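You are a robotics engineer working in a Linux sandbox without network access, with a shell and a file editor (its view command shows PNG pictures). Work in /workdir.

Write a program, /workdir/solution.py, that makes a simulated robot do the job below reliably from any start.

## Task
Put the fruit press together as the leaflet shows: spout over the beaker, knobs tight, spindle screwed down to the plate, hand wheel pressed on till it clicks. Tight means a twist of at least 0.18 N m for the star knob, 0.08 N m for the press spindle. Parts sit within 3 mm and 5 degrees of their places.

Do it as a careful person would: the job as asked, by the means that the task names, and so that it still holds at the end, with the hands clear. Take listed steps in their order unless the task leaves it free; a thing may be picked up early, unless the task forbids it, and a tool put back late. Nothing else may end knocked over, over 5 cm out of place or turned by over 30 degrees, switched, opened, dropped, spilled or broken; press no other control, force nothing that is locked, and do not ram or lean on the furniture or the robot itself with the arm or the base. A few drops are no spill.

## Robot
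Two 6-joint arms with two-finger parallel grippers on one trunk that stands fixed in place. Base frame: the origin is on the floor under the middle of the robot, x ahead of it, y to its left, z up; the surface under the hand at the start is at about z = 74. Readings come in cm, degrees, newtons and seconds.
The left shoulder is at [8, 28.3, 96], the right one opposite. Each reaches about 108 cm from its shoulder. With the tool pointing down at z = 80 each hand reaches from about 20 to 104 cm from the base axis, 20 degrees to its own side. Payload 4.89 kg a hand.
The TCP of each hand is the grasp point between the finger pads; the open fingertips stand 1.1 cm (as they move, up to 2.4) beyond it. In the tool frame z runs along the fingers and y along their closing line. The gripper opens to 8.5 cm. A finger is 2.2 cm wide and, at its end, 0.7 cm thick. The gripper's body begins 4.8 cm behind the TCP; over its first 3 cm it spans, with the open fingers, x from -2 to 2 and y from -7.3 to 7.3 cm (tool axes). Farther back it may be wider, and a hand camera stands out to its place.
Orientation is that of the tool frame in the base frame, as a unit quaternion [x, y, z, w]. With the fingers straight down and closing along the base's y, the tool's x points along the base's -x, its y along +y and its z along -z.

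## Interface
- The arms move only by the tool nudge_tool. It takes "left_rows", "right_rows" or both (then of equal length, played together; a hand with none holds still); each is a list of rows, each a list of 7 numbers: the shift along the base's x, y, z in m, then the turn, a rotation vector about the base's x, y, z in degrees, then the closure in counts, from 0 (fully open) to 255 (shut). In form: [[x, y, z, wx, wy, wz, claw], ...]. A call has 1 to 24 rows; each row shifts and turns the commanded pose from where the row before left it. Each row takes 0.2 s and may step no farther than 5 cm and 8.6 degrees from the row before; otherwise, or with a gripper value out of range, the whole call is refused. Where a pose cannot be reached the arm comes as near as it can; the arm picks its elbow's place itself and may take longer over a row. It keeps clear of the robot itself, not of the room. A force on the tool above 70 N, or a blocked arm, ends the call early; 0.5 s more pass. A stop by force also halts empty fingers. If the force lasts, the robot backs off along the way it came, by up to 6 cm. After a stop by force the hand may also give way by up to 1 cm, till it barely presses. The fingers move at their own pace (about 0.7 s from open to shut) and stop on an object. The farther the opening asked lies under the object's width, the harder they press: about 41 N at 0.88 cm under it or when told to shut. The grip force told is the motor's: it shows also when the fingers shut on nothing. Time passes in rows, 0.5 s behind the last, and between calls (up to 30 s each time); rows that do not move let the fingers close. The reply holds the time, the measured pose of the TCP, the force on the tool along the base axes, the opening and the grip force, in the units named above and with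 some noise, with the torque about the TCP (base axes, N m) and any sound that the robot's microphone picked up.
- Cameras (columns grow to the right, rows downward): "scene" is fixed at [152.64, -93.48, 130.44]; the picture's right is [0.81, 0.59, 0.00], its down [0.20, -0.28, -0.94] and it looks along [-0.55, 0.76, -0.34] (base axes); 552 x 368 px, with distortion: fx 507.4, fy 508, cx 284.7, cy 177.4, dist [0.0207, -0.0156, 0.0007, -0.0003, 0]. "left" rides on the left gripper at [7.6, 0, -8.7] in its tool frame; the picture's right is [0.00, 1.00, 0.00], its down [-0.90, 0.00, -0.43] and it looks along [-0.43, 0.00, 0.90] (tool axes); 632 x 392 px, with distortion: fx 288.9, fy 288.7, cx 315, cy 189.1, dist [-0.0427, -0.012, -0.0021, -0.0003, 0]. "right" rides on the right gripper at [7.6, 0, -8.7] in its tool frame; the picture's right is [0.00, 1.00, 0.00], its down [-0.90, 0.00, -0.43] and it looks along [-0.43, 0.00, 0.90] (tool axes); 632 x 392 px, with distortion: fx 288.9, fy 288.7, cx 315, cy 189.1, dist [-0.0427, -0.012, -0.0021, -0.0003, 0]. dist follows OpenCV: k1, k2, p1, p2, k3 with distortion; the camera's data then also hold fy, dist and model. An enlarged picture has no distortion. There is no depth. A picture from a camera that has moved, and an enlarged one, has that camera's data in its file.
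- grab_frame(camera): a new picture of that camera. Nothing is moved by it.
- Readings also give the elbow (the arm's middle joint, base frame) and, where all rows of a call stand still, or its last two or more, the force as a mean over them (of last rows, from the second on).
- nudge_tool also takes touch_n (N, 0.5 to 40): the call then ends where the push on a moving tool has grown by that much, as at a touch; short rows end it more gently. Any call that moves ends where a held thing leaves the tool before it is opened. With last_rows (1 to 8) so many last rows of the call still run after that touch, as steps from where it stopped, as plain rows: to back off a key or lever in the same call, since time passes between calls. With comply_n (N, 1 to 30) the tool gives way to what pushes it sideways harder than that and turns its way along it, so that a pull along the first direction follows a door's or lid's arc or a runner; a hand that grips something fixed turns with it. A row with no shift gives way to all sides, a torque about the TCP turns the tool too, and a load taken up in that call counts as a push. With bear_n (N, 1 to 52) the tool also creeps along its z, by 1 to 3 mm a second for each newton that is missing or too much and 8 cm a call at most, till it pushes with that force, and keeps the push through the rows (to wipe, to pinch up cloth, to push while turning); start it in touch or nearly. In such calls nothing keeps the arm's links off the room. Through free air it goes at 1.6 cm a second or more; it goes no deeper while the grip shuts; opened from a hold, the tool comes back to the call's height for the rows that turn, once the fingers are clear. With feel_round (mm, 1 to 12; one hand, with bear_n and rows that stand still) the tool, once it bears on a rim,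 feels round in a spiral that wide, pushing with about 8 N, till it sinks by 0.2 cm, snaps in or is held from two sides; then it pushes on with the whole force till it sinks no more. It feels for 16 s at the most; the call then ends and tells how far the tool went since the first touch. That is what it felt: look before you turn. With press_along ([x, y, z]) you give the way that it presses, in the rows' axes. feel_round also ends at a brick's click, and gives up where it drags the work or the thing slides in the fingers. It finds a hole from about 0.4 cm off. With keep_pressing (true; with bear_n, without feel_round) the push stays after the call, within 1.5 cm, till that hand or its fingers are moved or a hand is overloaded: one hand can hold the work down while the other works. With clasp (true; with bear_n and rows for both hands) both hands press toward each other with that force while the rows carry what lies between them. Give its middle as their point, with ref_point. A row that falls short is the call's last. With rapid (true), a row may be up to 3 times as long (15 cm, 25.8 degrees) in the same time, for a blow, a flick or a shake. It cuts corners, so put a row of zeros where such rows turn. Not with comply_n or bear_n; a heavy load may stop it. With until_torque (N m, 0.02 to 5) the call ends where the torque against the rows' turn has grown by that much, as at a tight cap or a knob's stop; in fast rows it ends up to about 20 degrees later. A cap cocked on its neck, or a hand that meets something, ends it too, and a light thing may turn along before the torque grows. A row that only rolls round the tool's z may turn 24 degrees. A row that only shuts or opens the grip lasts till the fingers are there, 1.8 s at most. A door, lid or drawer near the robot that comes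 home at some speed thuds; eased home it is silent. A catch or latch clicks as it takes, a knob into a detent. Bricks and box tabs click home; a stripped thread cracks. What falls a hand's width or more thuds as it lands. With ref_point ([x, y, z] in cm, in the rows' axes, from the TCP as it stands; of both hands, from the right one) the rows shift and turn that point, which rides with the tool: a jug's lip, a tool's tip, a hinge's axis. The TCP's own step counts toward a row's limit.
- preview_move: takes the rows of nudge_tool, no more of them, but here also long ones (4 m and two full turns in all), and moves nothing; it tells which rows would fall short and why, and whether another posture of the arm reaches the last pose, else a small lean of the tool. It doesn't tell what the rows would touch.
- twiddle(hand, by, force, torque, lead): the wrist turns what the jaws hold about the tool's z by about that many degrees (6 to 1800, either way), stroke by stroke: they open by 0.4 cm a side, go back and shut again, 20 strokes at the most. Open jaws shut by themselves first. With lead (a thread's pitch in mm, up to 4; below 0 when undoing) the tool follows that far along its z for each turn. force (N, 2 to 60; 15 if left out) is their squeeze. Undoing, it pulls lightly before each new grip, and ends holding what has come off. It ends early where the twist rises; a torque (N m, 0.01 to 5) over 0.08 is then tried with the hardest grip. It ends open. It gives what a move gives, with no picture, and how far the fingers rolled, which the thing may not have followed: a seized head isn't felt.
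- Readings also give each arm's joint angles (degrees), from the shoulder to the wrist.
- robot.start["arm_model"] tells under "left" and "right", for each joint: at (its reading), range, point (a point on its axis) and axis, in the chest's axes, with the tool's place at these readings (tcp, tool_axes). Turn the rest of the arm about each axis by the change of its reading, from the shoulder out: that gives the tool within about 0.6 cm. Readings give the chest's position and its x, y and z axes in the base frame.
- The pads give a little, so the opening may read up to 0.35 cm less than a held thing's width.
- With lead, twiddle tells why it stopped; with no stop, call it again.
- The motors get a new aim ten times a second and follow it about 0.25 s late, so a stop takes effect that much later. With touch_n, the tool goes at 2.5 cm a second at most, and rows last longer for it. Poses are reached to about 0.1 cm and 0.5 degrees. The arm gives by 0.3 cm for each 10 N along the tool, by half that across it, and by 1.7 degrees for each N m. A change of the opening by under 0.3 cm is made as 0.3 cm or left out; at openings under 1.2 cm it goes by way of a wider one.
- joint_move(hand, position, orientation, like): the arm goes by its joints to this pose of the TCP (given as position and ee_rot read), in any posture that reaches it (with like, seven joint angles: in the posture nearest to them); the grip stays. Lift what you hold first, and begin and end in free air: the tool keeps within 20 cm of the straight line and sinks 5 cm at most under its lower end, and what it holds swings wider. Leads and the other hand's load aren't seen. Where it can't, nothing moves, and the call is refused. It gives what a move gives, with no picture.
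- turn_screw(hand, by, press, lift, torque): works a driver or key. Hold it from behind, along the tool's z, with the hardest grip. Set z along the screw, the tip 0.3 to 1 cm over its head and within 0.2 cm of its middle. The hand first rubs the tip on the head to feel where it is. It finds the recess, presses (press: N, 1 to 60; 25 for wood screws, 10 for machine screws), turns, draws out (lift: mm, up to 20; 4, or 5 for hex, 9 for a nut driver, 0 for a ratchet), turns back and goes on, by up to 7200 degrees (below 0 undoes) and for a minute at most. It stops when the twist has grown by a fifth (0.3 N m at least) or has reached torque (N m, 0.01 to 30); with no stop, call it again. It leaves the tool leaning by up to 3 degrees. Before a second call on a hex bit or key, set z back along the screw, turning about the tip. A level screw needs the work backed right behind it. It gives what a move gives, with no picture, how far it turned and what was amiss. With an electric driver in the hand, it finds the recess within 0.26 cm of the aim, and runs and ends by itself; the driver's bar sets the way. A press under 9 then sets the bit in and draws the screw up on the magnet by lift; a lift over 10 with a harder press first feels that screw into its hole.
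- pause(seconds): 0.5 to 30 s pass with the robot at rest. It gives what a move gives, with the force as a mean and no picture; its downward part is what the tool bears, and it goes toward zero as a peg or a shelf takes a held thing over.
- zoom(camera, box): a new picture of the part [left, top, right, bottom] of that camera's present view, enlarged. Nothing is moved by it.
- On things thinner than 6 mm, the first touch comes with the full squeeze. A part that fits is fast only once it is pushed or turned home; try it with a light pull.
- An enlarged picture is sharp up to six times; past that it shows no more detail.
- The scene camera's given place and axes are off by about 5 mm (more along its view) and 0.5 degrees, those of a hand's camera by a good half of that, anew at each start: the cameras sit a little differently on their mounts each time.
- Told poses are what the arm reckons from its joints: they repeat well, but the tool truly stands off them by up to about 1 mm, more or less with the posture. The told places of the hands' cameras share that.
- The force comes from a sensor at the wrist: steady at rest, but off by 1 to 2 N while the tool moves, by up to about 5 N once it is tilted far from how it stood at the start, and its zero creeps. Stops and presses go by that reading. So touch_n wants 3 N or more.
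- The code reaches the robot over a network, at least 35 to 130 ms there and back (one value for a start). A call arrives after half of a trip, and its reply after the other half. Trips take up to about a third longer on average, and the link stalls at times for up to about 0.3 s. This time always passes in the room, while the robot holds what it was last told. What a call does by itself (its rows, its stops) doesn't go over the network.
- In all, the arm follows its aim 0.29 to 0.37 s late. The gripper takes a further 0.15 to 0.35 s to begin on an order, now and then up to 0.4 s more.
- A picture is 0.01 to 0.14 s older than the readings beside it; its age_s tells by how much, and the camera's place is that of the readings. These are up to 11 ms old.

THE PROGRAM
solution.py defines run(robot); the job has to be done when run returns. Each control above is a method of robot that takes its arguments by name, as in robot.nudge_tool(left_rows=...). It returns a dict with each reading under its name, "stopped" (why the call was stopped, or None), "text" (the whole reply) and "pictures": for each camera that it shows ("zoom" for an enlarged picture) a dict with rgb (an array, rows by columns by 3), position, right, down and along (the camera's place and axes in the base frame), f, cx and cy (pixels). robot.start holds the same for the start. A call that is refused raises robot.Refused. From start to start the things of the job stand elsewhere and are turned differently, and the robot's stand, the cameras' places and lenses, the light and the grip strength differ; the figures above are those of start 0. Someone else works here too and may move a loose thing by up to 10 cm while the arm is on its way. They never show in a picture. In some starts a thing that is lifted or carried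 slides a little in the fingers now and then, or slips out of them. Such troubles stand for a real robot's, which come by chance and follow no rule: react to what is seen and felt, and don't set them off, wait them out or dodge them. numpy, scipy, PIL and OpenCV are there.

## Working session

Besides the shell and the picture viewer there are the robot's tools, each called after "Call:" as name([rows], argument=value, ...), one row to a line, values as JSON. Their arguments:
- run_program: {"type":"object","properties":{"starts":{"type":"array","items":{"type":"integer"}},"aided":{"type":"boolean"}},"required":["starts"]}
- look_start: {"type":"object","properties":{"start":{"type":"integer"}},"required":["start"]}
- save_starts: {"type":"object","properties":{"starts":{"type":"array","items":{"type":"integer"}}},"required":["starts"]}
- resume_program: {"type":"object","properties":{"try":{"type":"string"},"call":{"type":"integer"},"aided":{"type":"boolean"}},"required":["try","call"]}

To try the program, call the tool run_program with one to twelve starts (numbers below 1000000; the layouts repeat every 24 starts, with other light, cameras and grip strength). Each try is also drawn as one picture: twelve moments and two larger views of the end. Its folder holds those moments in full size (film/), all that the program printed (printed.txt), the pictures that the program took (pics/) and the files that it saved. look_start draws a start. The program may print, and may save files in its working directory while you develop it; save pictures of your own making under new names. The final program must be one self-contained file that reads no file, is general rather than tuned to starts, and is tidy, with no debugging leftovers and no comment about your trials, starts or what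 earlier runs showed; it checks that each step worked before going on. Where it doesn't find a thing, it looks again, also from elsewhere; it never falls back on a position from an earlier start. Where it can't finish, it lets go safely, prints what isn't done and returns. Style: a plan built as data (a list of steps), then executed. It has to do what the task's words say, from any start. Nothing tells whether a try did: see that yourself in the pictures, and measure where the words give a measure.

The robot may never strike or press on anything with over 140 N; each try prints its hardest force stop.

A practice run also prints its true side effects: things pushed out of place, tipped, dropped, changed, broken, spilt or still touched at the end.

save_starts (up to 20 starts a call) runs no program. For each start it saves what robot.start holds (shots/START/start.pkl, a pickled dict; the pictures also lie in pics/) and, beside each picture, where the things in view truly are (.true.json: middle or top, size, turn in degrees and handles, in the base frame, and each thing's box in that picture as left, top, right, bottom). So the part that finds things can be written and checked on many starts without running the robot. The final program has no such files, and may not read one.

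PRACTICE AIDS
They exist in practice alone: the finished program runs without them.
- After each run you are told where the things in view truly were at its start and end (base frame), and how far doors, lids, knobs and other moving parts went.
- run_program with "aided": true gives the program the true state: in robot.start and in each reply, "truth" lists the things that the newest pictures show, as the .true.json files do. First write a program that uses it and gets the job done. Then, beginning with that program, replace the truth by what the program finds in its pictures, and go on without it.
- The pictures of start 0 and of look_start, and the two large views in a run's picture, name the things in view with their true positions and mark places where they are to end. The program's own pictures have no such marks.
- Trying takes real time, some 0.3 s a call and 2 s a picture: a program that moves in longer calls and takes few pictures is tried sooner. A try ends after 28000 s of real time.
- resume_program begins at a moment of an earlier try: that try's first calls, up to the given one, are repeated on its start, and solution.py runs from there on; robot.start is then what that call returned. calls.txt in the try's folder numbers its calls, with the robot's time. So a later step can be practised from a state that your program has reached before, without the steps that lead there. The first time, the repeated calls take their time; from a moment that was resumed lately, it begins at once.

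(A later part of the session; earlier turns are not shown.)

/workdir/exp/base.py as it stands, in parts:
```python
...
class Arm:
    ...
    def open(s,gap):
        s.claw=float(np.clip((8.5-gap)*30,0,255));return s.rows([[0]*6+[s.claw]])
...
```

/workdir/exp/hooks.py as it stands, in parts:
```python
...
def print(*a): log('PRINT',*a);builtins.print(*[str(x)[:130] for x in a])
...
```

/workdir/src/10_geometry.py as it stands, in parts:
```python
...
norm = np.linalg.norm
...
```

```bash
cd /workdir && cat src/40_arm.py src/45_hand.py src/50_grips.py; cat tmp/lg.py tmp/ovs.py
```

```text
# ---------------------------------------------------------------- the arms' build

SHOULDER = np.array([6.0, 42.0, 96.0])
UPPER_ARM, FOREARM, WRIST_ASIDE, WRIST_LINK, TOOL_LENGTH = 42.5, 39.2, 13.4, 10.0, 24.2
JOINT_LOW, JOINT_HIGH = np.array([(-60, 100), (-60, 105), (14, 155), (-60, 265), (10, 170), (-170, 170)], float).T
DOWN = np.diag([-1.0, 1.0, -1.0, 1.0])
CAMERA = shift(7.6, 0, -8.7) @ turn(Y, -25.55) @ turn(Z, 90)


def mirrored(poses, side):
    """The poses as the left arm has them, for side 1 (left) or -1 (right), and back."""
    mirror = np.diag([1.0, side, 1.0, 1.0])
    return mirror @ poses @ mirror


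def joints_for(poses, side):
    """The joint angles for a stack of tool poses; NaN where the arm falls short."""
    poses = mirrored(poses, side)
    x, y, z = (poses[:, :3, 3] - TOOL_LENGTH * poses[:, :3, 2] - SHOULDER).T
    out = np.sqrt(np.maximum(x * x + y * y - WRIST_ASIDE ** 2, 1))
    heading = np.arctan2(y, x) + np.arctan2(WRIST_ASIDE, out)
    wrist = Rotation.from_rotvec(-heading[:, None] * Z).as_matrix() @ (poses @ DOWN)[:, :3, :3]
    nod, roll = np.arctan2(wrist[:, 0, 2], wrist[:, 2, 2]), np.arctan2(wrist[:, 1, 0], wrist[:, 1, 1])
    sway = np.arccos(np.clip(wrist[:, 1, 2], -1, 1))
    out, z = out - WRIST_LINK * np.cos(nod), z + WRIST_LINK * np.sin(nod)
    elbow = np.arccos(np.clip((out ** 2 + z ** 2 - UPPER_ARM ** 2 - FOREARM ** 2) / (2 * UPPER_ARM * FOREARM), -1, 1))
    lift = np.arctan2(out, z) - np.arctan2(FOREARM * np.sin(elbow), UPPER_ARM + FOREARM * np.cos(elbow))
    joints = np.degrees(np.stack([-heading, lift, elbow, lift + elbow - nod, sway, roll], 1))
    joints[((joints < JOINT_LOW) | (joints > JOINT_HIGH)).any(1)] = np.nan
    return joints


def arm_at(joints, side):
    """For a stack of joint angles: the tool poses, and the centres and radii of balls that cover the links."""
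    swivel, lift, elbow, bend, sway, roll = np.radians(joints).T

    def link(length, angle):
        return length * np.stack([np.sin(angle), 0 * angle, np.cos(angle)], 1)

    nod = lift + elbow - bend
    heading = Rotation.from_rotvec(-swivel[:, None] * Z).as_matrix()
    hand = Rotation.from_euler("YXZ", np.stack([nod, sway - np.pi / 2, roll], 1)).as_matrix() @ DOWN[:3, :3]
    crook = link(UPPER_ARM, lift)
    cuff = crook + link(FOREARM, lift + elbow)
    aside = -WRIST_ASIDE * Y
    wrist = cuff + aside + link(WRIST_LINK, nod + np.pi / 2)
    stretches = [(crook / 2 + aside, crook + aside, 5.6, 6), (crook + 1.25 * aside, crook, 6.2, 4), (crook, cuff, 4.4, 14),
                 (cuff + 3 * Y, cuff + 1.1 * aside, 4.8, 6), (1.3 * (cuff + aside) - 0.3 * wrist, wrist, 4.8, 5),
                 (wrist - 2.5 * hand[:, :, 2], wrist + 9 * hand[:, :, 2], 4.6, 4)]
    centres = np.concatenate([np.linspace(a, b, count, axis=1) for a, b, _, count in stretches], 1)
    radii = np.concatenate([np.full(count, radius) for _, _, radius, count in stretches])
    poses = np.tile(np.eye(4), (len(joints), 1, 1))
    poses[:, :3, :3] = heading @ hand
    poses[:, :3, 3] = SHOULDER + np.einsum("nij,nj->ni", heading, wrist + TOOL_LENGTH * hand[:, :, 2])
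    return mirrored(poses, side), (SHOULDER + centres @ heading.transpose(0, 2, 1)) * [1, side, 1], radii


def hand_balls(gap):
    """Balls that cover a hand, in the tool frame: x, y, z, radius and the room each would like round it."""
    face, tip = gap / 2, fingertip(gap)
    finger = [(x, face + y, tip - z, 0.12, 0.4) for x in (-1, 0, 1) for y in (0.1, 0.6) for z in (0.1, 0.8, 1.7, 2.7, 3.7)]
    finger += [(x, face + 1.1, tip - z, 0.45, 0.4) for x in (-0.6, 0.6) for z in (1.3, 2.3, 3.3)]
    finger += [(x, face + y, tip - z, 1.1, 0.6) for x in (-1, 1) for y, z in ((1.4, 4.7), (2.8, 5.2))]
    finger += [(0, y, -6.8, 2.3, 1) for y in (0.9, 3.1, 5.2)]
    body = [(0, 0, z, 4.4, 1.5) for z in (-10.5, -13)] + [(4.5, 0, -13, 3, 1.5), (8.3, 0, -10.2, 3.5, 1.5)]
    return np.concatenate([finger, np.multiply(finger, [1, -1, 1, 1, 1]), body])


def gripper(gap):
    """A hand as it hides things in pictures, in the tool frame."""
    finger = Shape([Box((-1.2, 1.2), (0, 0.7), (-3.8, 0.05)), Box((-1.2, 1.2), (0.5, 1.6), (-5, -0.6)),
                    Box((-2, 2), (0.1, 4.5), (-9, -4.1))])
    pose = shift(0, gap / 2, fingertip(gap))
    return Shape([Box((-2, 2), (-4, 4), (-8, -6.5)), Tube(4.2, -28, -7.5), Box((4, 11), (-2.6, 2.6), (-14, -9.6))],
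                 members=[(finger, pose), (finger, turn(Z, 180) @ pose)])


def carried(poses, points):
    """Where points of the tool frame lie for each of a stack of tool poses."""
    return points @ poses[:, :3, :3].transpose(0, 2, 1) + poses[:, None, :3, 3]

# ---------------------------------------------------------------- moving a hand

WIDE_OPEN = 8.5
ROW_SHIFT, ROW_TURN, ROW_ROLL, ROWS_A_CALL = 4.0, 8.0, 23.5, 24
NO_LOAD = np.zeros((0, 5))


class Trouble(Exception):
    """Something did not go as it should."""


class NoWay(Trouble):
    """A hand cannot get somewhere; it has not moved."""


class Moved(Trouble):
    def __init__(self, name):
        super().__init__(f"the {name} is not where it was seen")
        self.name = name


def clearance(points, obstacles):
    """How far each point is from the nearest of the (shape, pose) obstacles, up to 12 cm."""
    distance = np.full(len(points), 12.0)
    for shape, pose in obstacles:
        local = apply(inv(pose), points)
        near = np.flatnonzero(np.einsum("ij,ij->i", local, local) < (shape.extent + 12) ** 2)
        distance[near] = np.minimum(distance[near], shape.distance(local[near]))
    return distance


def room(joints, side, balls, obstacles, extra=0.0):
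    """For each set of joint angles, the least share of the room that a ball would like; below 0 it touches."""
    poses, links, radii = arm_at(joints, side)
    points = np.concatenate([carried(poses, balls[:, :3]), links], 1)
    free = clearance(points.reshape(-1, 3), obstacles).reshape(points.shape[:2]) - np.r_[balls[:, 3], radii]
    return np.min(free / (np.r_[balls[:, 4], np.full(len(radii), 2.5)] + extra), axis=1, initial=1)


def raised(pose, side, height):
    """Joint angles that have the tool this high over a pose, drawn in as far as the reach needs."""
    inward = unit((SHOULDER * [1, side, 1] - place_of(pose)) * [1, 1, 0])
    rise = max(0.0, height - pose[2, 3]) * Z
    joints = joints_for(np.array([shift(*(rise + pull * inward)) @ pose for pull in np.arange(30)]), side)
    return joints[np.argmax(np.isfinite(joints[:, 0]))]


def stages(nodes, side):
    """Joint angles, half a row apart, on the way through the nodes."""
    way = [nodes[0][None]]
    for start, end in zip(nodes, nodes[1:]):
        poses = arm_at(np.linspace(start, end, 9), side)[0]
        moves = [difference(a, b) for a, b in zip(poses, poses[1:])]
        rows = int(np.ceil(8 * max(max(norm(d) / ROW_SHIFT, norm(w) / ROW_TURN) for d, w in moves) - 1e-3))
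        way.append(np.linspace(start, end, 2 * rows + 1)[1:])
    return np.concatenate(way)


class Hand:
    """One arm with its gripper and camera, and what it read last."""

    def __init__(self, robot, name, side):
        self.robot, self.name, self.side = robot, name, side
        self.read(robot.start)
        self.asked = self.gap
        self.mount, self.load = np.eye(4), NO_LOAD
        self.parked, self.way_out = False, None
        self.lens = View(robot.grab_frame(camera=name)["pictures"][name])

    def read(self, reply):
        """Takes over a reply's readings and tells why it stopped, if it did."""
        self.pose = shift(*reply[self.name + "_position"])
        self.pose[:3, :3] = Rotation.from_quat(reply[self.name + "_ee_rot"]).as_matrix()
        self.joints = np.delete(reply[self.name + "_joint angles"], 2)
        self.gap = reply[self.name + "_finger_gap"]
        self.force = np.array(reply.get(self.name + "_mean force", reply[self.name + "_wrist_force"]))
        self.torque = np.array(reply[self.name + "_ft_torque"])
        self.heard = str(reply.get("heard") or "")
        return reply["stopped"]

    def rows(self, moves):
        claw = float(np.clip((WIDE_OPEN - self.asked) * 30, 0, 255))
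        return {self.name + "_rows": [[*map(float, np.r_[np.divide(d, 100), w]), claw] for d, w in moves]}

    def play(self, moves, **options):
        """Plays (shift, turn) rows and tells why they stopped, if they did."""
        for first in range(0, len(moves), ROWS_A_CALL):
            stopped = self.read(self.robot.nudge_tool(**self.rows(moves[first:first + ROWS_A_CALL]), **options))
            if stopped:
                return stopped
        return None

    def rest(self, rows=2, **options):
        return self.play([(0 * Z, 0 * Z)] * rows, **options)

    def open_to(self, gap):
        self.asked = min(gap, WIDE_OPEN)
        return self.rest(1)

    def straight(self, goal, pace=1.0, **options):
        """Moves on a straight line, by pace cm a row."""
        way, rotation = difference(self.pose, goal)
        count = max(1, int(np.ceil(max(norm(way) / pace, norm(rotation) / 4))))
        return self.play([(way / count, rotation / count)] * count, **options)

    def wind(self, centre, angle, sink, pace, **options):
        """Turns clockwise about the upright through centre, by pace degrees a row, sinking on the way."""
        count = int(np.ceil(abs(angle) / min(pace, ROW_ROLL if tilt_of(self.pose) > 178 else ROW_TURN)))
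        poses = [shift(*(centre - share * sink * Z)) @ turn(Z, -share * angle) @ shift(*-centre) @ self.pose
                 for share in np.linspace(0, 1, count + 1)]
        return self.play([difference(a, b) for a, b in zip(poses, poses[1:])], **options)

    def reach_in(self, goal):
        """Moves the open fingers round a thing, stopping at a touch."""
        self.way_out = self.pose
        if self.straight(goal, touch_n=4) and norm(place_of(goal) - place_of(self.pose)) > 0.3:
            raise Trouble(f"the {self.name} hand met something")

    def holds(self, width):
        return abs(self.gap - width) < min(0.5, 0.6 * width)

    def routes(self, goal, obstacles):
        """Ways to the goal that touch nothing, as tool poses a row apart, the best first."""
        balls = np.concatenate([hand_balls(max(self.gap, self.asked)), self.load])
        start, end = self.joints, joints_for(goal[None], self.side)[0]
        drawn_in = raised(shift(50, 30 * self.side, 0) @ DOWN, self.side, TABLE + 46)
        choices = [[start, end]] if norm(place_of(goal) - place_of(self.pose)) < 12 else []
        for height in TABLE + np.array([15, 21, 27, 33, 41, 50]):
            up, over = raised(self.pose, self.side, height), raised(goal, self.side, height)
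            choices += [[start, up, over, end]] + [[start, up, drawn_in, over, end]] * (height in TABLE + np.array([21, 33]))
        found = []
        for nodes in choices:
            if np.isfinite(end).all():
                joints = stages([node for node in nodes if np.isfinite(node).all()], self.side)
                share = room(joints, self.side, balls, obstacles, extra=2.5)
                if share.min() > min(0, share[0] - 0.03, share[-1] - 0.03):
                    found.append((len(joints) + 40 * ((1 - share) ** 2).sum(), joints))
        return [arm_at(joints[::2], self.side)[0] for _, joints in sorted(found, key=lambda route: route[0])]

    def travel(self, goal, obstacles):
        """Goes to the goal through free air and comes to rest there."""
        for poses in self.routes(goal, obstacles):
            poses = [self.pose, *poses[1:-1], goal]
            sparse = poses[:-1:len(poses) // (ROWS_A_CALL - 1) + 1] + [goal]
            preview = self.robot.preview_move(**self.rows([difference(a, b) for a, b in zip(sparse, sparse[1:])]))
            if "every row is in reach" not in preview["text"]:
                continue
            self.parked, self.way_out = False, None
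            stopped = self.play([difference(a, b) for a, b in zip(poses, poses[1:] + [goal])])
            way, rotation = difference(self.pose, goal)
            if stopped or norm(way) > 1 or norm(rotation) > 3:
                raise Trouble(f"the {self.name} hand did not arrive ({stopped or 'it fell short'})")
            return
        raise NoWay(f"the {self.name} hand has no free way")

    def solid(self):
        """The arm and hand as an obstacle."""
        _, links, radii = arm_at(self.joints[None], self.side)
        arm = Balls(apply(inv(self.pose), links[0]), radii)
        return Shape([arm], members=[(gripper(self.gap), np.eye(4))]), self.pose

    def picture(self, point=None, radius=0.0):
        """A view of all that the camera sees, or an enlarged one of a ball round the point."""
        box = np.r_[0, 0, self.lens.size]
        if point is not None:
            self.lens.pose = self.pose @ CAMERA
            box = self.lens.frame(point, radius)
        reply = self.robot.zoom(camera=self.name, box=[int(edge) for edge in box])
        return View(reply["pictures"]["zoom"], self.mount, [(gripper(self.gap), self.pose)])

# ---------------------------------------------------------------- choosing a grip

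PLAY = 1.4
STAND_OFF = 5.0
LIFT = 4.0


@dataclass
class Grip:
    """The tool's pose in a part's frame, the width that it holds and how unsure that hold is."""

    pose: np.ndarray
    width: float
    cost: float = 0.0


def grips_of(kind):
    for site in kind.sites:
        balls = np.concatenate([hand_balls(site.width + PLAY / 2), hand_balls(site.width + PLAY)])
        for pitch, depth in itertools.product(range(-site.steepest, site.steepest + 1, 15), site.depths):
            pose = site.pose @ turn(Y, pitch) @ DOWN @ shift(0, 0, depth - fingertip(site.width))
            if (kind.shape.distance(apply(pose, balls[:, :3])) > balls[:, 3]).all():
                yield Grip(pose, site.width, site.cost + 5 * (site.depths[0] - depth))


def squared(kind, pose):
    """The same pose of a round part, turned about its axis till its y is level."""
    if kind.period >= 180 or tilt_of(pose) < 1:
        return pose
    return pose @ turn(Z, np.degrees(np.arctan2(pose[2, 1], pose[2, 0])))


def backed(poses, distance=STAND_OFF):
    return poses @ shift(0, 0, -distance)


def lean_cost(poses):
    lean = np.degrees(np.arccos(np.clip(-poses[:, 2, 2], -1, 1)))
    return np.where(lean < 100, (lean / 30) ** 2 + lean / 30, np.inf)


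@dataclass
class Station:
    """Where a part is taken or put: the poses that it may have there, how far it rises from there, and what is in the way."""

    poses: np.ndarray
    rise: float
    obstacles: list
    shunned: list = ()
    watched: bool = False

    def stages(self, grip):
        tools, wide = self.poses @ grip.pose, grip.width + PLAY
        return [(tools, wide), (tools, grip.width), (backed(tools, 2), wide), (backed(tools), wide),
                (shift(0, 0, self.rise) @ tools, grip.width)]

    def reach_costs(self, grip, side):
        """How awkward each pose is for the arm with this grip; infinite if it is out of reach."""
        tools = self.poses @ grip.pose
        cost = lean_cost(tools) + 1.5 * self.watched * (1 - np.abs(tools[:, 1, 1]))
        for shunned_side, tool in self.shunned:
            apart = norm(tools[:, :3, :3] - tool[:3, :3], axis=(1, 2)) + norm(tools[:, :3, 3] - place_of(tool), axis=1) / 4
            cost += 8 * (side == shunned_side) * np.exp(-(apart / 0.6) ** 2)
        joints = joints_for(np.concatenate([stage for stage, _ in self.stages(grip)]), side).reshape(-1, len(tools), 6)
        cramped = np.exp(-np.minimum(joints - JOINT_LOW, JOINT_HIGH - joints) / 12).sum((0, 2))
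        return cost + np.nan_to_num(cramped, nan=np.inf)

    def costs(self, grip, side):
        """The same with the want of room added; infinite if the hand would touch something."""
        cost = self.reach_costs(grip, side)
        for stage, gap in self.stages(grip):
            left = np.isfinite(cost)
            if left.any():
                share = room(joints_for(stage[left], side), side, hand_balls(gap), self.obstacles)
                cost[left] += np.where(share > 0.15, 5 * (1 - share) ** 2, np.inf)
        return cost


@dataclass
class Transfer:
    """A way to bring a part to a station: the hand's side, the grip, and the part's pose that the grip refers to."""

    cost: float = np.inf
    side: int = 0
    grip: Grip = None
    pose: np.ndarray = None


def best_transfer(kind, source, target, limit=100.0):
    """The easiest transfer from one station to another; its cost is infinite if there is none under the limit."""
    options = []
    for grip, side in itertools.product(grips_of(kind) if limit > 0 else (), (1, -1)):
        own = grip.cost + max(0.0, -side * source.poses[0, 1, 3]) / 3
        options.append((own + source.reach_costs(grip, side).min() + target.reach_costs(grip, side).min(), own, grip, side))
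    best = Transfer()
    for least, own, grip, side in sorted(options, key=lambda option: option[0]):
        if least < limit:
            taking = own + source.costs(grip, side)
            if taking.min() < limit:
                cost = taking.min() + target.costs(grip, side).min()
                if cost < limit:
                    limit, best = cost, Transfer(cost, side, grip, source.poses[taking.argmin()])
    return best


def longest_stroke(kind, station):
    """The side and grip that turn a standing round part farthest at a time, the yaw to begin at, and how far they turn."""
    strokes = []
    for grip, side in itertools.product(grips_of(kind), (1, -1)):
        lean = 180 - tilt_of(grip.pose)
        if lean < 35 and grip.cost < 2:
            costs = station.costs(grip, side)
            for first in np.flatnonzero(np.isfinite(costs)):
                onward = np.r_[np.roll(costs[::-1], first + 1), np.inf]
                count = np.argmax(np.isinf(onward))
                sweep = (count - 1) * kind.period
                merit = sweep - 4 * lean - 10 * (onward[:count].mean() + grip.cost)
                strokes.append((merit, side, grip, first * kind.period, sweep))
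    if not strokes:
        raise Trouble(f"no hand reaches the {kind.name}")
    return max(strokes, key=lambda stroke: stroke[0])[1:]

import sys,re
# lg.py run from to [n=no nudges]
L=[l.rstrip() for l in open(f'/workdir/runs/{sys.argv[1]}/log.txt')];a,b=int(sys.argv[2]),int(sys.argv[3]);out=[];best={}
for l in L:
    m=re.match(r'\[(\d+) (\d+)s\]\s*(.*)',l)
    if not m: out.append(l);continue
    c,t=int(m[1]),re.sub(r' +',' ',m[3]).replace('[ ','[').replace(' ]',']').replace('truetilt','tt').replace('the force on the tool changed by as much as was asked','TOUCH')
    t=re.sub(r'; the commanded.*','',t)
    if not a<=c<=b or t.startswith('fit foot 1') or (t[0]=='.' and len(sys.argv)>4 and 'stopped' not in t): continue
    if t.startswith('fit '):
        k=(c,t.split()[1]);s=float(re.search(r'sc ([\d.]+)',t)[1])
        if k[1]=='foot' and s>.45 and len(sys.argv)>4: continue
        t=re.sub(r'moved \[.*?\] \[.*?\] ','',t) if len(sys.argv)>4 else t
        if k in best:
            if s>best[k][0]: out[best[k][1]]=f'{c} {t}';best[k]=(s,best[k][1])
            continue
        best[k]=(s,len(out))
    out.append(f'{c} {t}')
print('\n'.join(o[:260] for o in out))
import sys,glob,cv2,numpy as np
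# ovs.py run:call[,call] ...
ims=[]
for a in sys.argv[1:]:
    r,cs=a.split(':')
    for c in cs.split(','):
        f=[f for f in sorted(glob.glob(f'/workdir/runs/{r}/o{int(c):04d}_*.jpg'),key=lambda f:'foot' in f)][0]
        im=cv2.imread(f);o=np.zeros((392,1264,3),np.uint8);o[:,:im.shape[1]]=im[:,:1264];cv2.putText(o,f'{r}:{c}',(3,14),0,.5,(0,255,255));ims.append(o)
cols=1 if len(ims)<3 else 2
ims+=[0*ims[0]]*(-len(ims)%cols)
cv2.imwrite('/workdir/tmp/m.png',np.vstack([np.hstack(ims[i:i+cols]) for i in range(0,len(ims),cols)]))
```

Call:
resume_program(try="015_start23", call=293, aided=true)

```text
start 23: the program ran to its end; ended at 862 s after 210 calls; force stops 0; side effects: none; picture: runs/016_start23/film.png
truly, at the start (base frame, cm): fruit press foot middle [73.0, 1.0, 82.2], turned 90.0 degrees; juice beaker middle [85.1, 37.8, 76.3], turned -59.0 degrees; juice pan middle [64.2, -25.3, 76.1], turned 94.0 degrees; press basket middle [86.3, -26.3, 78.3], turned -68.0 degrees; pressing plate middle [68.4, 18.4, 76.4], turned 92.0 degrees; cross beam middle [58.1, 33.2, 76.0], turned 79.0 degrees; star knob middle [83.7, 19.8, 75.8], turned 50.0 degrees; star knob middle [91.8, 26.3, 75.0], turned 27.0 degrees; press spindle middle [77.0, 26.0, 78.9], turned 90.0 degrees; hand wheel middle [68.5, 31.8, 76.2], turned 90.0 degrees; press basket board middle [72.6, -19.0, 74.4], turned 89.0 degrees; press beam board middle [73.0, 26.0, 75.6], turned 90.0 degrees; kitchen scale tare button middle [59.4, 69.5, 91.9], slid to -0.0 (shut 0.0, open 0.2); fruit press leaflet middle [44.0, 1.0, 87.3], turned 90.0 degrees; kitchen scale middle [68.0, 75.0, 90.9], turned -90.0 degrees; tub of oat flakes middle [39.0, 73.0, 96.0], turned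 -90.0 degrees
truly, at the end (base frame, cm): fruit press foot middle [72.8, 0.9, 82.2], turned 90.0 degrees; juice beaker middle [79.6, 1.2, 76.9], turned 135.0 degrees; juice pan middle [71.2, 0.9, 79.6], turned 92.0 degrees; press basket middle [69.5, 1.0, 82.9], turned -22.0 degrees; pressing plate middle [69.5, 0.9, 85.6], turned 109.0 degrees; cross beam middle [69.4, 1.0, 88.7], turned -90.0 degrees; star knob middle [69.5, 9.4, 90.4], turned 36.0 degrees; star knob middle [69.6, -7.6, 91.2], turned 31.0 degrees; press spindle middle [69.4, 1.0, 91.3], turned 93.0 degrees; hand wheel middle [68.5, 31.8, 76.2], turned 90.0 degrees; fruit press leaflet middle [44.0, 1.0, 87.3], turned 90.0 degrees; press basket board middle [72.6, -19.0, 74.4], turned 89.0 degrees; press beam board middle [73.0, 26.0, 75.6], turned 90.0 degrees
truly, parts that move: kitchen scale tare button slides from 0 (shut) to 2 (open) mm: -0 at the start, -0 to -0 on the way, -0 at the end
The fruit press is put together.
```

```bash
cd /workdir && python tmp/lg.py 016_start23 0 2000 n | cut -c1-220; grep -n "STROKE" -B1 runs/016_start23/log.txt | grep -v STROKE | cut -c1-200 | grep -v '^--'
```

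```text
293 RESUME fit the second knob 467.0
296 ===== screw the first knob tight real 508 cpu 1
296 take_hold first knob
304 fit knob 2 sc 0.73 ERR [0.02 -0.06 -0.09] tt 0
307 STROKE 0.0 330 -29.462601524220787
311 STROKE 330.0 330 -29.921557014050933
315 STROKE 660.0 330 -29.802716499121686
319 STROKE 990.0 330 -29.6840354346686
323 STROKE 1320.0 330 -29.79855102160161
327 STROKE 1650.0 330 -30.027811857302396
331 STROKE 1980.0 72.0 72.22286895281883
336 . l 24 {'until_torque': 0.1} [69.63 9.49 92.05] g 3.48 16 F [0.6 0.5 0.1] M [-0.14 0.01 -0.13] q 78.0 58.6 stopped in row 13 (left hand): the torque grew by the amount asked
336 STROKE 2052.0 330 106.84288290553155
338 TQ -137.55 [-0.41 -0.21 -0.03] None
340 TQ -138.53 [0.12 0.3 0.04] None
342 TQ -139.51 [0.26 0.34 0.04] None
344 TQ -140.38 [-0.25 0.16 0.09] None
346 TQ -141.36 [-0.41 -0.24 0.] None
348 TQ -142.3 [0.09 0.03 -0.05] None
350 TQ -143.28 [-0.42 -0.2 0.03] None
352 TQ -144.25 [-0.38 -0.27 -0.04] None
354 TQ -145.2 [-0.36 -0.14 -0.06] None
356 TQ -146.17 [0.13 0.3 0.04] None
358 TQ -147.23 [-0.42 -0.14 0.05] None
360 TQ -148.2 [-0.1 0.09 0.15] None
362 TQ -149.15 [0.24 0.42 0.02] None
364 TQ -150.09 [0.04 0.1 -0.07] None
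365 let_go
368 ===== fit the second knob real 752 cpu 2
368 fetch second knob
368 pick second knob cost 1.0 side 1 pitch 0 w 3.5 gc 0.0
371 fit knob 1 sc 0.81 ERR [-0.1 -0.06 0.05] tt 0
374 carry
379 fit knob 2 sc 0.78 ERR [0.03 -0.07 -0.08] tt 0
381 lower
384 fit knob 2 sc 0.80 ERR [-0. -0.12 -0.07] tt 2
386 . l 8 {'touch_n': 4} [69.63 -7.53 93.04] g 3.48 46 F [0.2 0.5 0.3] M [-0.12 0.11 -0.01] q 55.9 28.9 stopped in row 7 (left hand): TOUCH
386 let_go
388 check
391 fit knob 2 sc 0.75 ERR [-0.04 -0.06 0.06] tt 0
392 ===== fit the spindle real 792 cpu 8
392 fetch spindle
392 pick spindle cost 0.2 side 1 pitch 0 w 2.96 gc 0.0
395 fit spindle 1 sc 0.59 ERR [-0.07 -0.11 0.] tt 0
398 carry
403 fit spindle 2 sc 0.74 ERR [-0.07 -0.02 0.11] tt 0
405 lower
408 fit spindle 2 sc 0.73 ERR [-0.09 -0.06 0.09] tt 1
410 . l 12 {'touch_n': 4} [69.58 1.06 96.16] g 3.0 46 F [0.1 1. 0.1] M [-0.07 0.1 -0.01] q 64.8 23.0 stopped in row 11 (left hand): TOUCH
410 let_go
412 check
415 fit spindle 2 sc 0.72 ERR [-0.05 -0.03 0.05] tt 0
416 ===== screw the spindle tight real 832 cpu 13
416 take_hold spindle
424 fit spindle 2 sc 0.62 ERR [-0.05 -0.17 -0.01] tt 0
427 STROKE 0.0 315 -45.477271315740154
431 STROKE 315.0 315 -45.106889330846485
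435 STROKE 630.0 315 -44.65670139599217
439 STROKE 945.0 315 -45.22063668244519
443 STROKE 1260.0 315 -45.22172540716062
447 STROKE 1575.0 315 -45.247412374256385
451 STROKE 1890.0 162.0 161.3482293347248
459 STROKE 2052.0 315 -44.87575415144809
467 STROKE 2367.0 315 -44.657513826173584
472 . l 24 {'until_torque': 0.1} [68.99 1.02 95.16] g 3.0 21 F [0.8 1.4 0.5] M [-0.16 0.06 -0.07] q 67.7 16.5 stopped in row 24 (left hand): the torque grew by the amount asked
472 STROKE 2682.0 315 141.8832919230254
474 TQ 173.69 [-0.12 0.05 -0.02] None
476 TQ 172.89 [-0.04 0.06 0.07] None
478 TQ 171.98 [0.01 0.11 0.08] None
480 TQ 170.71 [-0.03 0.06 0.09] None
482 TQ 169.9 [-0.06 0.06 0.09] None
484 TQ 169.09 [-0.05 0.06 0.09] None
486 TQ 167.95 [-0.06 0.04 0.09] None
488 TQ 167.03 [-0.03 0.05 0.12] None
490 TQ 165.86 [-0.05 0.11 0.1] None
492 TQ 164.94 [-0.05 0.05 0.12] None
494 TQ 163.9 [-0.11 0.03 0.11] None
496 TQ 163.09 [-0.1 0.07 0.13] None
498 TQ 161.94 [-0.1 0.12 0.12] None
500 TQ 161.0 [-0.07 0.06 0.1] None
501 let_go
503 PRINT The fruit press is put together.
503 END real 1251 cpu 15
11-[307 487s]   . l 15 {'until_torque': 0.1} [69.68  9.49 92.91] g 3.4 18 F [3.3 2.6 1.9] M [-0.11  0.11  0.03] q 77.2 -164.7
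16-[311 499s]   . l 15 {'until_torque': 0.1} [69.63  9.5  92.73] g 3.35 18 F [3.2 2.8 0.1] M [-0.18  0.08  0.03] q 77.7 -164.2
21-[315 510s]   . l 15 {'until_torque': 0.1} [69.62  9.49 92.58] g 3.35 17 F [2.9 2.6 1.1] M [-0.08  0.15  0.01] q 77.7 -164.5
26-[319 520s]   . l 15 {'until_torque': 0.1} [69.56  9.49 92.45] g 3.35 17 F [2.2 2.8 0.2] M [-0.08 -0.03  0.01] q 77.9 -164.6
31-[323 531s]   . l 15 {'until_torque': 0.1} [69.61  9.48 92.27] g 3.35 17 F [3.7 2.1 0.2] M [-0.05  0.22  0.02] q 77.9 -164.5
36-[327 543s]   . l 15 {'until_torque': 0.1} [69.5   9.49 92.15] g 3.35 17 F [-0.2  0.7  2.5] M [ 0.    0.05 -0.03] q 78.3 -164.3
41-[331 551s]   . l 4 {'until_torque': 0.1} [69.65  9.61 92.09] g 3.35 16 F [-0.6  3.3  0.6] M [-0.04  0.1   0.01] q 78.0 93.4
47-[336 566s]   . l 24 {'until_torque': 0.1} [69.63  9.49 92.05] g 3.48 16 F [0.6 0.5 0.1] M [-0.14  0.01 -0.13] q 78.0 58.6 stopped in row 13 (left hand): the torque grew by the amount asked; the com
186-[427 683s]   . l 14 {'until_torque': 0.1} [69.66  1.05 95.9 ] g 3.0 17 F [ 4.5  2.8 -0.1] M [ 0.08 -0.09 -0.01] q 65.4 -156.5
191-[431 694s]   . l 14 {'until_torque': 0.1} [69.67  1.04 95.78] g 2.97 16 F [ 6.4  3.7 -0.1] M [-0.05 -0.08  0.  ] q 65.5 -156.6
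196-[435 704s]   . l 14 {'until_torque': 0.1} [69.7   1.04 95.62] g 2.97 16 F [ 6.1  3.7 -0.1] M [-0.18 -0.14 -0.02] q 65.3 -156.8
201-[439 715s]   . l 14 {'until_torque': 0.1} [69.67  1.06 95.51] g 2.92 16 F [9.5 4.2 0.4] M [-0.05 -0.13 -0.01] q 65.8 -156.4
206-[443 727s]   . l 14 {'until_torque': 0.1} [69.69  1.03 95.36] g 2.92 16 F [8.2 6.3 0. ] M [-0.07 -0.08 -0.01] q 65.8 -156.4
211-[447 738s]   . l 14 {'until_torque': 0.1} [69.73  1.01 95.28] g 2.97 20 F [10.1  4.8  1.4] M [-0.04  0.02  0.01] q 65.7 -156.7
216-[451 748s]   . l 7 {'until_torque': 0.1} [69.38  1.09 95.2 ] g 2.97 17 F [2.9 9.4 0.6] M [ 0.01 -0.04  0.02] q 66.3 -3.3
225-[459 778s]   . l 9 {'until_torque': 0.1} [69.87  0.95 95.04] g 2.92 17 F [ 7.9  6.6 -0.2] M [ 0.04 -0.09 -0.01] q 65.6 -156.6
234-[467 810s]   . l 9 {'until_torque': 0.1} [69.87  0.93 95.01] g 3.0 16 F [4.8 6.4 0.2] M [-0.08 -0.09 -0.02] q 65.2 -156.9
240-[472 829s]   . l 24 {'until_torque': 0.1} [68.99  1.02 95.16] g 3.0 21 F [0.8 1.4 0.5] M [-0.16  0.06 -0.07] q 67.7 16.5 stopped in row 24 (left hand): the torque grew by the amount asked; the com
```

```bash
cd /workdir && cat > solution.py <<'E'
import numpy as np
def run(robot):
    f=open('log.txt','w');tot=0;n=0
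    def row(a,c=255): return [0,0,0,0,0,-a,c]
    r=robot.nudge_tool(left_rows=[row(0)]*4);print(r['text'],file=f);print(list(r.keys()),file=f)
    step=4
    for i in range(70):
        r=robot.nudge_tool(left_rows=[row(step),row(0)]);tot+=step
        m=r['left_ft_torque']
        print(tot,r['left_joint angles'][6],m,r['left_wrist_force'],r['left_finger_gap'],r.get('heard'),r['stopped'],file=f,flush=True)
        if m[2]>.16: step=1.5
        if step<2: n+=1
        if n>24: break
E
```

```text
(no output)
```

Call:
resume_program(try="016_start23", call=364)

```text
start 23: the program ran to its end; ended at 627 s after 26 calls; force stops 0; side effects: press knob0 is still touched; picture: runs/017_start23/film.png
truly, at the start (base frame, cm): fruit press foot middle [73.0, 1.0, 82.2], turned 90.0 degrees; juice beaker middle [85.1, 37.8, 76.3], turned -59.0 degrees; juice pan middle [64.2, -25.3, 76.1], turned 94.0 degrees; press basket middle [86.3, -26.3, 78.3], turned -68.0 degrees; pressing plate middle [68.4, 18.4, 76.4], turned 92.0 degrees; cross beam middle [58.1, 33.2, 76.0], turned 79.0 degrees; star knob middle [83.7, 19.8, 75.8], turned 50.0 degrees; star knob middle [91.8, 26.3, 75.0], turned 27.0 degrees; press spindle middle [77.0, 26.0, 78.9], turned 90.0 degrees; hand wheel middle [68.5, 31.8, 76.2], turned 90.0 degrees; press basket board middle [72.6, -19.0, 74.4], turned 89.0 degrees; press beam board middle [73.0, 26.0, 75.6], turned 90.0 degrees; kitchen scale tare button middle [59.4, 69.5, 91.9], slid to -0.0 (shut 0.0, open 0.2); fruit press leaflet middle [44.0, 1.0, 87.3], turned 90.0 degrees; kitchen scale middle [68.0, 75.0, 90.9], turned -90.0 degrees; tub of oat flakes middle [39.0, 73.0, 96.0], turned -90.0 degrees
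truly, at the end (base frame, cm): fruit press foot middle [73.0, 1.0, 82.2], turned 90.0 degrees; juice beaker middle [79.7, 1.3, 76.9], turned 135.0 degrees; juice pan middle [71.4, 1.0, 79.6], turned 92.0 degrees; press basket middle [69.7, 1.1, 82.9], turned -22.0 degrees; pressing plate middle [69.6, 1.0, 85.6], turned 109.0 degrees; cross beam middle [69.6, 1.1, 88.7], turned -89.0 degrees; star knob middle [69.6, 9.5, 90.4], turned 14.0 degrees; star knob middle [91.8, 26.3, 75.0], turned 27.0 degrees; press spindle middle [77.0, 26.0, 78.9], turned 90.0 degrees; hand wheel middle [68.5, 31.8, 76.2], turned 90.0 degrees; press beam board middle [73.0, 26.0, 75.6], turned 90.0 degrees; fruit press leaflet middle [44.0, 1.0, 87.3], turned 90.0 degrees; press basket board middle [72.6, -19.0, 74.4], turned 89.0 degrees
truly, parts that move: kitchen scale tare button slides from 0 (shut) to 2 (open) mm: -0 at the start, -0 to -0 on the way, -0 at the end
```

Call:
resume_program(try="016_start23", call=500)

```text
start 23: the program ran to its end; ended at 886 s after 26 calls; force stops 0; side effects: press spindle is still touched; picture: runs/018_start23/film.png
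truly, at the start (base frame, cm): fruit press foot middle [73.0, 1.0, 82.2], turned 90.0 degrees; juice beaker middle [85.1, 37.8, 76.3], turned -59.0 degrees; juice pan middle [64.2, -25.3, 76.1], turned 94.0 degrees; press basket middle [86.3, -26.3, 78.3], turned -68.0 degrees; pressing plate middle [68.4, 18.4, 76.4], turned 92.0 degrees; cross beam middle [58.1, 33.2, 76.0], turned 79.0 degrees; star knob middle [83.7, 19.8, 75.8], turned 50.0 degrees; star knob middle [91.8, 26.3, 75.0], turned 27.0 degrees; press spindle middle [77.0, 26.0, 78.9], turned 90.0 degrees; hand wheel middle [68.5, 31.8, 76.2], turned 90.0 degrees; press basket board middle [72.6, -19.0, 74.4], turned 89.0 degrees; press beam board middle [73.0, 26.0, 75.6], turned 90.0 degrees; kitchen scale tare button middle [59.4, 69.5, 91.9], slid to -0.0 (shut 0.0, open 0.2); fruit press leaflet middle [44.0, 1.0, 87.3], turned 90.0 degrees; kitchen scale middle [68.0, 75.0, 90.9], turned -90.0 degrees; tub of oat flakes middle [39.0, 73.0, 96.0], turned -90.0 degrees
truly, at the end (base frame, cm): fruit press foot middle [72.8, 0.9, 82.2], turned 90.0 degrees; juice beaker middle [79.6, 1.2, 76.9], turned 135.0 degrees; juice pan middle [71.2, 0.9, 79.6], turned 92.0 degrees; press basket middle [69.5, 0.9, 82.9], turned -22.0 degrees; pressing plate middle [69.5, 0.9, 85.6], turned 109.0 degrees; cross beam middle [69.4, 1.0, 88.7], turned -90.0 degrees; star knob middle [69.5, 9.4, 90.4], turned 36.0 degrees; star knob middle [69.6, -7.6, 91.2], turned 31.0 degrees; press spindle middle [69.4, 1.0, 91.3], turned 91.0 degrees; hand wheel middle [68.5, 31.8, 76.2], turned 90.0 degrees; fruit press leaflet middle [44.0, 1.0, 87.3], turned 90.0 degrees; press basket board middle [72.6, -19.0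, 74.4], turned 89.0 degrees; press beam board middle [73.0, 26.0, 75.6], turned 90.0 degrees
truly, parts that move: kitchen scale tare button slides from 0 (shut) to 2 (open) mm: -0 at the start, -0 to -0 on the way, -0 at the end
```

```bash
cd /workdir && cut -c1-700 runs/017_start23/log.txt | grep -v -E '^(right|chest)'; tail -26 runs/018_start23/log.txt | cut -c1-200|tail -25
```

```text
clock: 598.4
left_position: [69.65, 9.51, 92.04]
left_ee_rot: [-0.256, 0.967, 0.001, -0.001]
left_wrist_force: [0.7, 0.8, 0.0]
left_mean force: [0.32, 0.82, 0.17]
left_ft_torque: [-0.54, -0.17, -0.11]
left_finger_gap: 3.43
left_grip_force: 42.4
left_joint angles: [16.2, 34.3, 0.0, 77.9, 112.1, 89.9, 46.0]
left_elbow: [28.8, 34.59, 131.08]
left joints allow a turn about the tool's z of: [220.0, -130.0]
['stopped', 'text', 'clock', 'left_position', 'left_ee_rot', 'left_wrist_force', 'left_mean force', 'left_ft_torque', 'left_finger_gap', 'left_grip_force', 'left_joint angles', 'left_elbow', 'right_position', 'right_ee_rot', 'right_wrist_force', 'right_mean force', 'right_ft_torque', 'right_finger_gap', 'right_grip_force', 'right_joint angles', 'right_elbow', "left joints allow a turn about the tool's z of", 'chest position', 'chest axes', 'pictures']
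4 42.2 [0.07, 0.15, 0.19] [-0.2, 0.7, -0.1] 3.43 None None
5.5 40.7 [-0.04, 0.03, 0.08] [-1.4, 0.9, -0.6] 3.43 None None
7.0 39.3 [0.12, 0.14, 0.14] [1.1, 0.2, -0.5] 3.4 None None
8.5 37.6 [-0.36, -0.11, 0.2] [-0.5, 1.0, 0.2] 3.4 None None
10.0 36.1 [0.31, 0.35, 0.02] [0.5, 0.5, 0.5] 3.4 None None
11.5 34.9 [-0.32, -0.04, 0.36] [-1.3, 1.7, 0.9] 3.4 None None
13.0 33.4 [-0.34, 0.0, 0.37] [-1.0, 1.6, 1.1] 3.35 None None
14.5 31.7 [-0.46, -0.07, 0.33] [-1.0, 1.4, 0.5] 3.35 None None
16.0 30.5 [-0.56, -0.07, 0.26] [0.6, 0.7, 0.2] 3.35 None None
17.5 28.9 [0.18, 0.17, 0.48] [-0.8, 0.9, 1.1] 3.35 None None
19.0 27.6 [0.22, -0.03, 0.3] [0.9, -1.4, 0.1] 3.35 None None
20.5 26.0 [-0.56, -0.03, 0.39] [-0.6, 1.3, 0.0] 3.35 None None
22.0 24.5 [-0.49, 0.14, 0.46] [-0.3, 1.8, 0.5] 3.4 None None
23.5 23.1 [0.16, -0.03, 0.26] [0.5, -1.7, 0.0] 3.4 None None
25.0 21.7 [0.42, 0.04, 0.26] [0.9, -0.7, 0.0] 3.4 None None
26.5 20.4 [-0.59, 0.05, 0.53] [0.1, 1.7, -0.4] 3.4 None None
28.0 18.9 [0.26, 0.03, 0.32] [-0.2, -0.7, -0.2] 3.4 None None
29.5 17.4 [0.14, 0.0, 0.59] [0.1, 1.7, -0.1] 3.4 None None
31.0 15.8 [0.27, -0.06, 0.38] [0.1, -0.6, -0.3] 3.4 None None
32.5 14.5 [-0.34, 0.14, 0.71] [0.2, 1.5, -0.3] 3.4 None None
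34.0 13.2 [-0.22, 0.1, 0.75] [0.0, 1.2, 0.0] 3.43 None None
35.5 11.0 [0.19, -0.03, 0.33] [-0.4, 1.4, -0.1] 3.43 None None
37.0 9.9 [0.15, -0.02, 0.45] [0.2, -0.5, -0.1] 3.43 None None
38.5 8.3 [-0.35, 0.14, 0.62] [0.3, 1.2, -0.3] 3.43 None None
40.0 6.9 [0.19, -0.08, 0.38] [-0.4, 0.6, -0.2] 3.48 None None
4 -0.3 [-0.07, 0.11, 0.18] [0.7, 0.5, 0.0] 3.0 None None
5.5 -1.5 [-0.06, 0.11, 0.4] [0.5, 0.5, -0.5] 3.0 None None
7.0 -2.9 [0.0, 0.07, 0.34] [0.3, 0.2, 0.2] 3.0 None None
8.5 -4.6 [-0.03, 0.05, 0.29] [2.3, 1.7, 0.2] 2.97 None None
10.0 -6.2 [-0.06, 0.03, 0.19] [1.9, 2.8, -0.5] 2.97 None None
11.5 -7.8 [-0.02, 0.05, 0.25] [-0.6, 2.7, 0.2] 2.97 None None
13.0 -9.0 [0.02, 0.04, 0.31] [2.1, 2.0, -0.1] 2.97 None None
14.5 -10.3 [0.09, 0.02, 0.41] [1.1, 4.1, 0.5] 2.92 None None
16.0 -11.8 [-0.03, 0.0, 0.49] [0.6, 4.3, 0.4] 2.97 None None
17.5 -13.0 [-0.04, 0.04, 0.56] [-0.1, 4.9, 0.5] 2.97 None None
19.0 -14.3 [-0.07, 0.05, 0.64] [1.0, 4.2, -0.2] 2.97 None None
20.5 -16.2 [-0.11, 0.08, 0.53] [0.7, 4.5, 0.3] 2.97 None None
22.0 -17.7 [-0.06, 0.05, 0.55] [1.4, 4.0, -0.4] 3.0 None None
23.5 -19.5 [-0.06, 0.08, 0.4] [5.0, 3.8, -0.4] 3.0 None None
25.0 -20.8 [0.04, -0.05, 0.45] [3.0, 5.8, 0.4] 3.0 None None
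26.5 -22.5 [0.01, 0.02, 0.43] [3.1, 6.3, 0.2] 3.0 None None
28.0 -23.7 [-0.04, 0.05, 0.4] [2.8, 5.9, -0.1] 3.0 None None
29.5 -25.7 [-0.03, 0.08, 0.36] [3.0, 6.0, 0.0] 3.0 None None
31.0 -27.1 [0.05, -0.03, 0.34] [3.1, 5.7, 0.0] 2.97 None None
32.5 -28.7 [-0.01, 0.0, 0.18] [2.6, 5.8, -0.1] 2.97 None None
34.0 -30.3 [0.0, 0.0, 0.25] [2.8, 5.2, 0.3] 2.97 None None
35.5 -31.8 [-0.09, 0.09, 0.36] [3.5, 5.6, 0.5] 2.97 None None
37.0 -33.0 [-0.05, -0.05, 0.42] [6.4, 5.8, 0.0] 2.92 None None
38.5 -34.1 [0.06, -0.06, 0.51] [4.9, 7.0, -0.2] 2.97 None None
40.0 -35.7 [0.12, -0.03, 0.54] [5.2, 6.6, -0.2] 2.97 None None
```

```bash
cd /workdir && cat > solution.py <<'E'
import numpy as np
def run(robot):
    f=open('log.txt','w');tot=0
    nm='star knob' if robot.start['clock']<650 else 'press spindle'
    def row(a,c=255): return [0,0,0,0,0,-a,c]
    def tr():
        p=np.array(robot.start['left_position'])
        t=min([t for t in robot.zoom(camera='right',box=[200,100,430,290])['truth'] if t['name']==nm],key=lambda t:np.linalg.norm(p-t['centre']));return t['yaw'],t['centre'][2]
    print(tr(),file=f)
    r=robot.nudge_tool(left_rows=[row(0)]);print(tr(),file=f)
    for step in [3]*20+[-3]*14:
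        r=robot.nudge_tool(left_rows=[row(step)]);tot+=step
        m=[r['left_ft_torque'][2]]+[robot.pause(seconds=.5)['left_ft_torque'][2] for _ in range(3)]
        print(tot,r['left_joint angles'][6],m,r['left_finger_gap'],r.get('heard') or '',tr(),file=f,flush=True)
E
```

```text
(no output)
```

Call:
resume_program(try="016_start23", call=336, aided=true)

```text
start 23: the program ran to its end; ended at 712 s after 173 calls; force stops 0; side effects: press knob0 is still touched; picture: runs/019_start23/film.png
truly, at the start (base frame, cm): fruit press foot middle [73.0, 1.0, 82.2], turned 90.0 degrees; juice beaker middle [85.1, 37.8, 76.3], turned -59.0 degrees; juice pan middle [64.2, -25.3, 76.1], turned 94.0 degrees; press basket middle [86.3, -26.3, 78.3], turned -68.0 degrees; pressing plate middle [68.4, 18.4, 76.4], turned 92.0 degrees; cross beam middle [58.1, 33.2, 76.0], turned 79.0 degrees; star knob middle [83.7, 19.8, 75.8], turned 50.0 degrees; star knob middle [91.8, 26.3, 75.0], turned 27.0 degrees; press spindle middle [77.0, 26.0, 78.9], turned 90.0 degrees; hand wheel middle [68.5, 31.8, 76.2], turned 90.0 degrees; press basket board middle [72.6, -19.0, 74.4], turned 89.0 degrees; press beam board middle [73.0, 26.0, 75.6], turned 90.0 degrees; kitchen scale tare button middle [59.4, 69.5, 91.9], slid to -0.0 (shut 0.0, open 0.2); fruit press leaflet middle [44.0, 1.0, 87.3], turned 90.0 degrees; kitchen scale middle [68.0, 75.0, 90.9], turned -90.0 degrees; tub of oat flakes middle [39.0, 73.0, 96.0], turned -90.0 degrees
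truly, at the end (base frame, cm): fruit press foot middle [73.0, 1.0, 82.2], turned 90.0 degrees; juice beaker middle [79.7, 1.3, 76.9], turned 135.0 degrees; juice pan middle [71.4, 1.0, 79.6], turned 92.0 degrees; press basket middle [69.7, 1.1, 82.9], turned -22.0 degrees; pressing plate middle [69.6, 1.0, 85.6], turned 109.0 degrees; cross beam middle [69.7, 1.1, 88.7], turned -89.0 degrees; star knob middle [69.6, 9.5, 90.4], turned 38.0 degrees; star knob middle [91.8, 26.3, 75.0], turned 27.0 degrees; press spindle middle [77.0, 26.0, 78.9], turned 90.0 degrees; hand wheel middle [68.5, 31.8, 76.2], turned 90.0 degrees; press beam board middle [73.0, 26.0, 75.6], turned 90.0 degrees; fruit press leaflet middle [44.0, 1.0, 87.3], turned 90.0 degrees; press basket board middle [72.6, -19.0, 74.4], turned 89.0 degrees
truly, parts that move: kitchen scale tare button slides from 0 (shut) to 2 (open) mm: -0 at the start, -0 to -0 on the way, -0 at the end
```

Call:
resume_program(try="016_start23", call=472, aided=true)

```text
start 23: the program ran to its end; ended at 972 s after 173 calls; force stops 0; side effects: press spindle is still touched; picture: runs/020_start23/film.png
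truly, at the start (base frame, cm): fruit press foot middle [73.0, 1.0, 82.2], turned 90.0 degrees; juice beaker middle [85.1, 37.8, 76.3], turned -59.0 degrees; juice pan middle [64.2, -25.3, 76.1], turned 94.0 degrees; press basket middle [86.3, -26.3, 78.3], turned -68.0 degrees; pressing plate middle [68.4, 18.4, 76.4], turned 92.0 degrees; cross beam middle [58.1, 33.2, 76.0], turned 79.0 degrees; star knob middle [83.7, 19.8, 75.8], turned 50.0 degrees; star knob middle [91.8, 26.3, 75.0], turned 27.0 degrees; press spindle middle [77.0, 26.0, 78.9], turned 90.0 degrees; hand wheel middle [68.5, 31.8, 76.2], turned 90.0 degrees; press basket board middle [72.6, -19.0, 74.4], turned 89.0 degrees; press beam board middle [73.0, 26.0, 75.6], turned 90.0 degrees; kitchen scale tare button middle [59.4, 69.5, 91.9], slid to -0.0 (shut 0.0, open 0.2); fruit press leaflet middle [44.0, 1.0, 87.3], turned 90.0 degrees; kitchen scale middle [68.0, 75.0, 90.9], turned -90.0 degrees; tub of oat flakes middle [39.0, 73.0, 96.0], turned -90.0 degrees
truly, at the end (base frame, cm): fruit press foot middle [72.8, 0.8, 82.2], turned 90.0 degrees; juice beaker middle [79.5, 1.1, 76.9], turned 135.0 degrees; juice pan middle [71.2, 0.8, 79.6], turned 92.0 degrees; press basket middle [69.5, 0.9, 82.9], turned -22.0 degrees; pressing plate middle [69.5, 0.8, 85.6], turned 109.0 degrees; cross beam middle [69.4, 0.9, 88.7], turned -90.0 degrees; star knob middle [69.5, 9.3, 90.4], turned 36.0 degrees; star knob middle [69.5, -7.7, 91.2], turned 31.0 degrees; press spindle middle [69.4, 0.9, 91.4], turned 131.0 degrees; hand wheel middle [68.5, 31.8, 76.2], turned 90.0 degrees; fruit press leaflet middle [44.0, 1.0, 87.3], turned 90.0 degrees; press basket board middle [72.6, -19.0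, 74.4], turned 89.0 degrees; press beam board middle [73.0, 26.0, 75.6], turned 90.0 degrees
truly, parts that move: kitchen scale tare button slides from 0 (shut) to 2 (open) mm: -0 at the start, -0 to -0 on the way, -0 at the end
```

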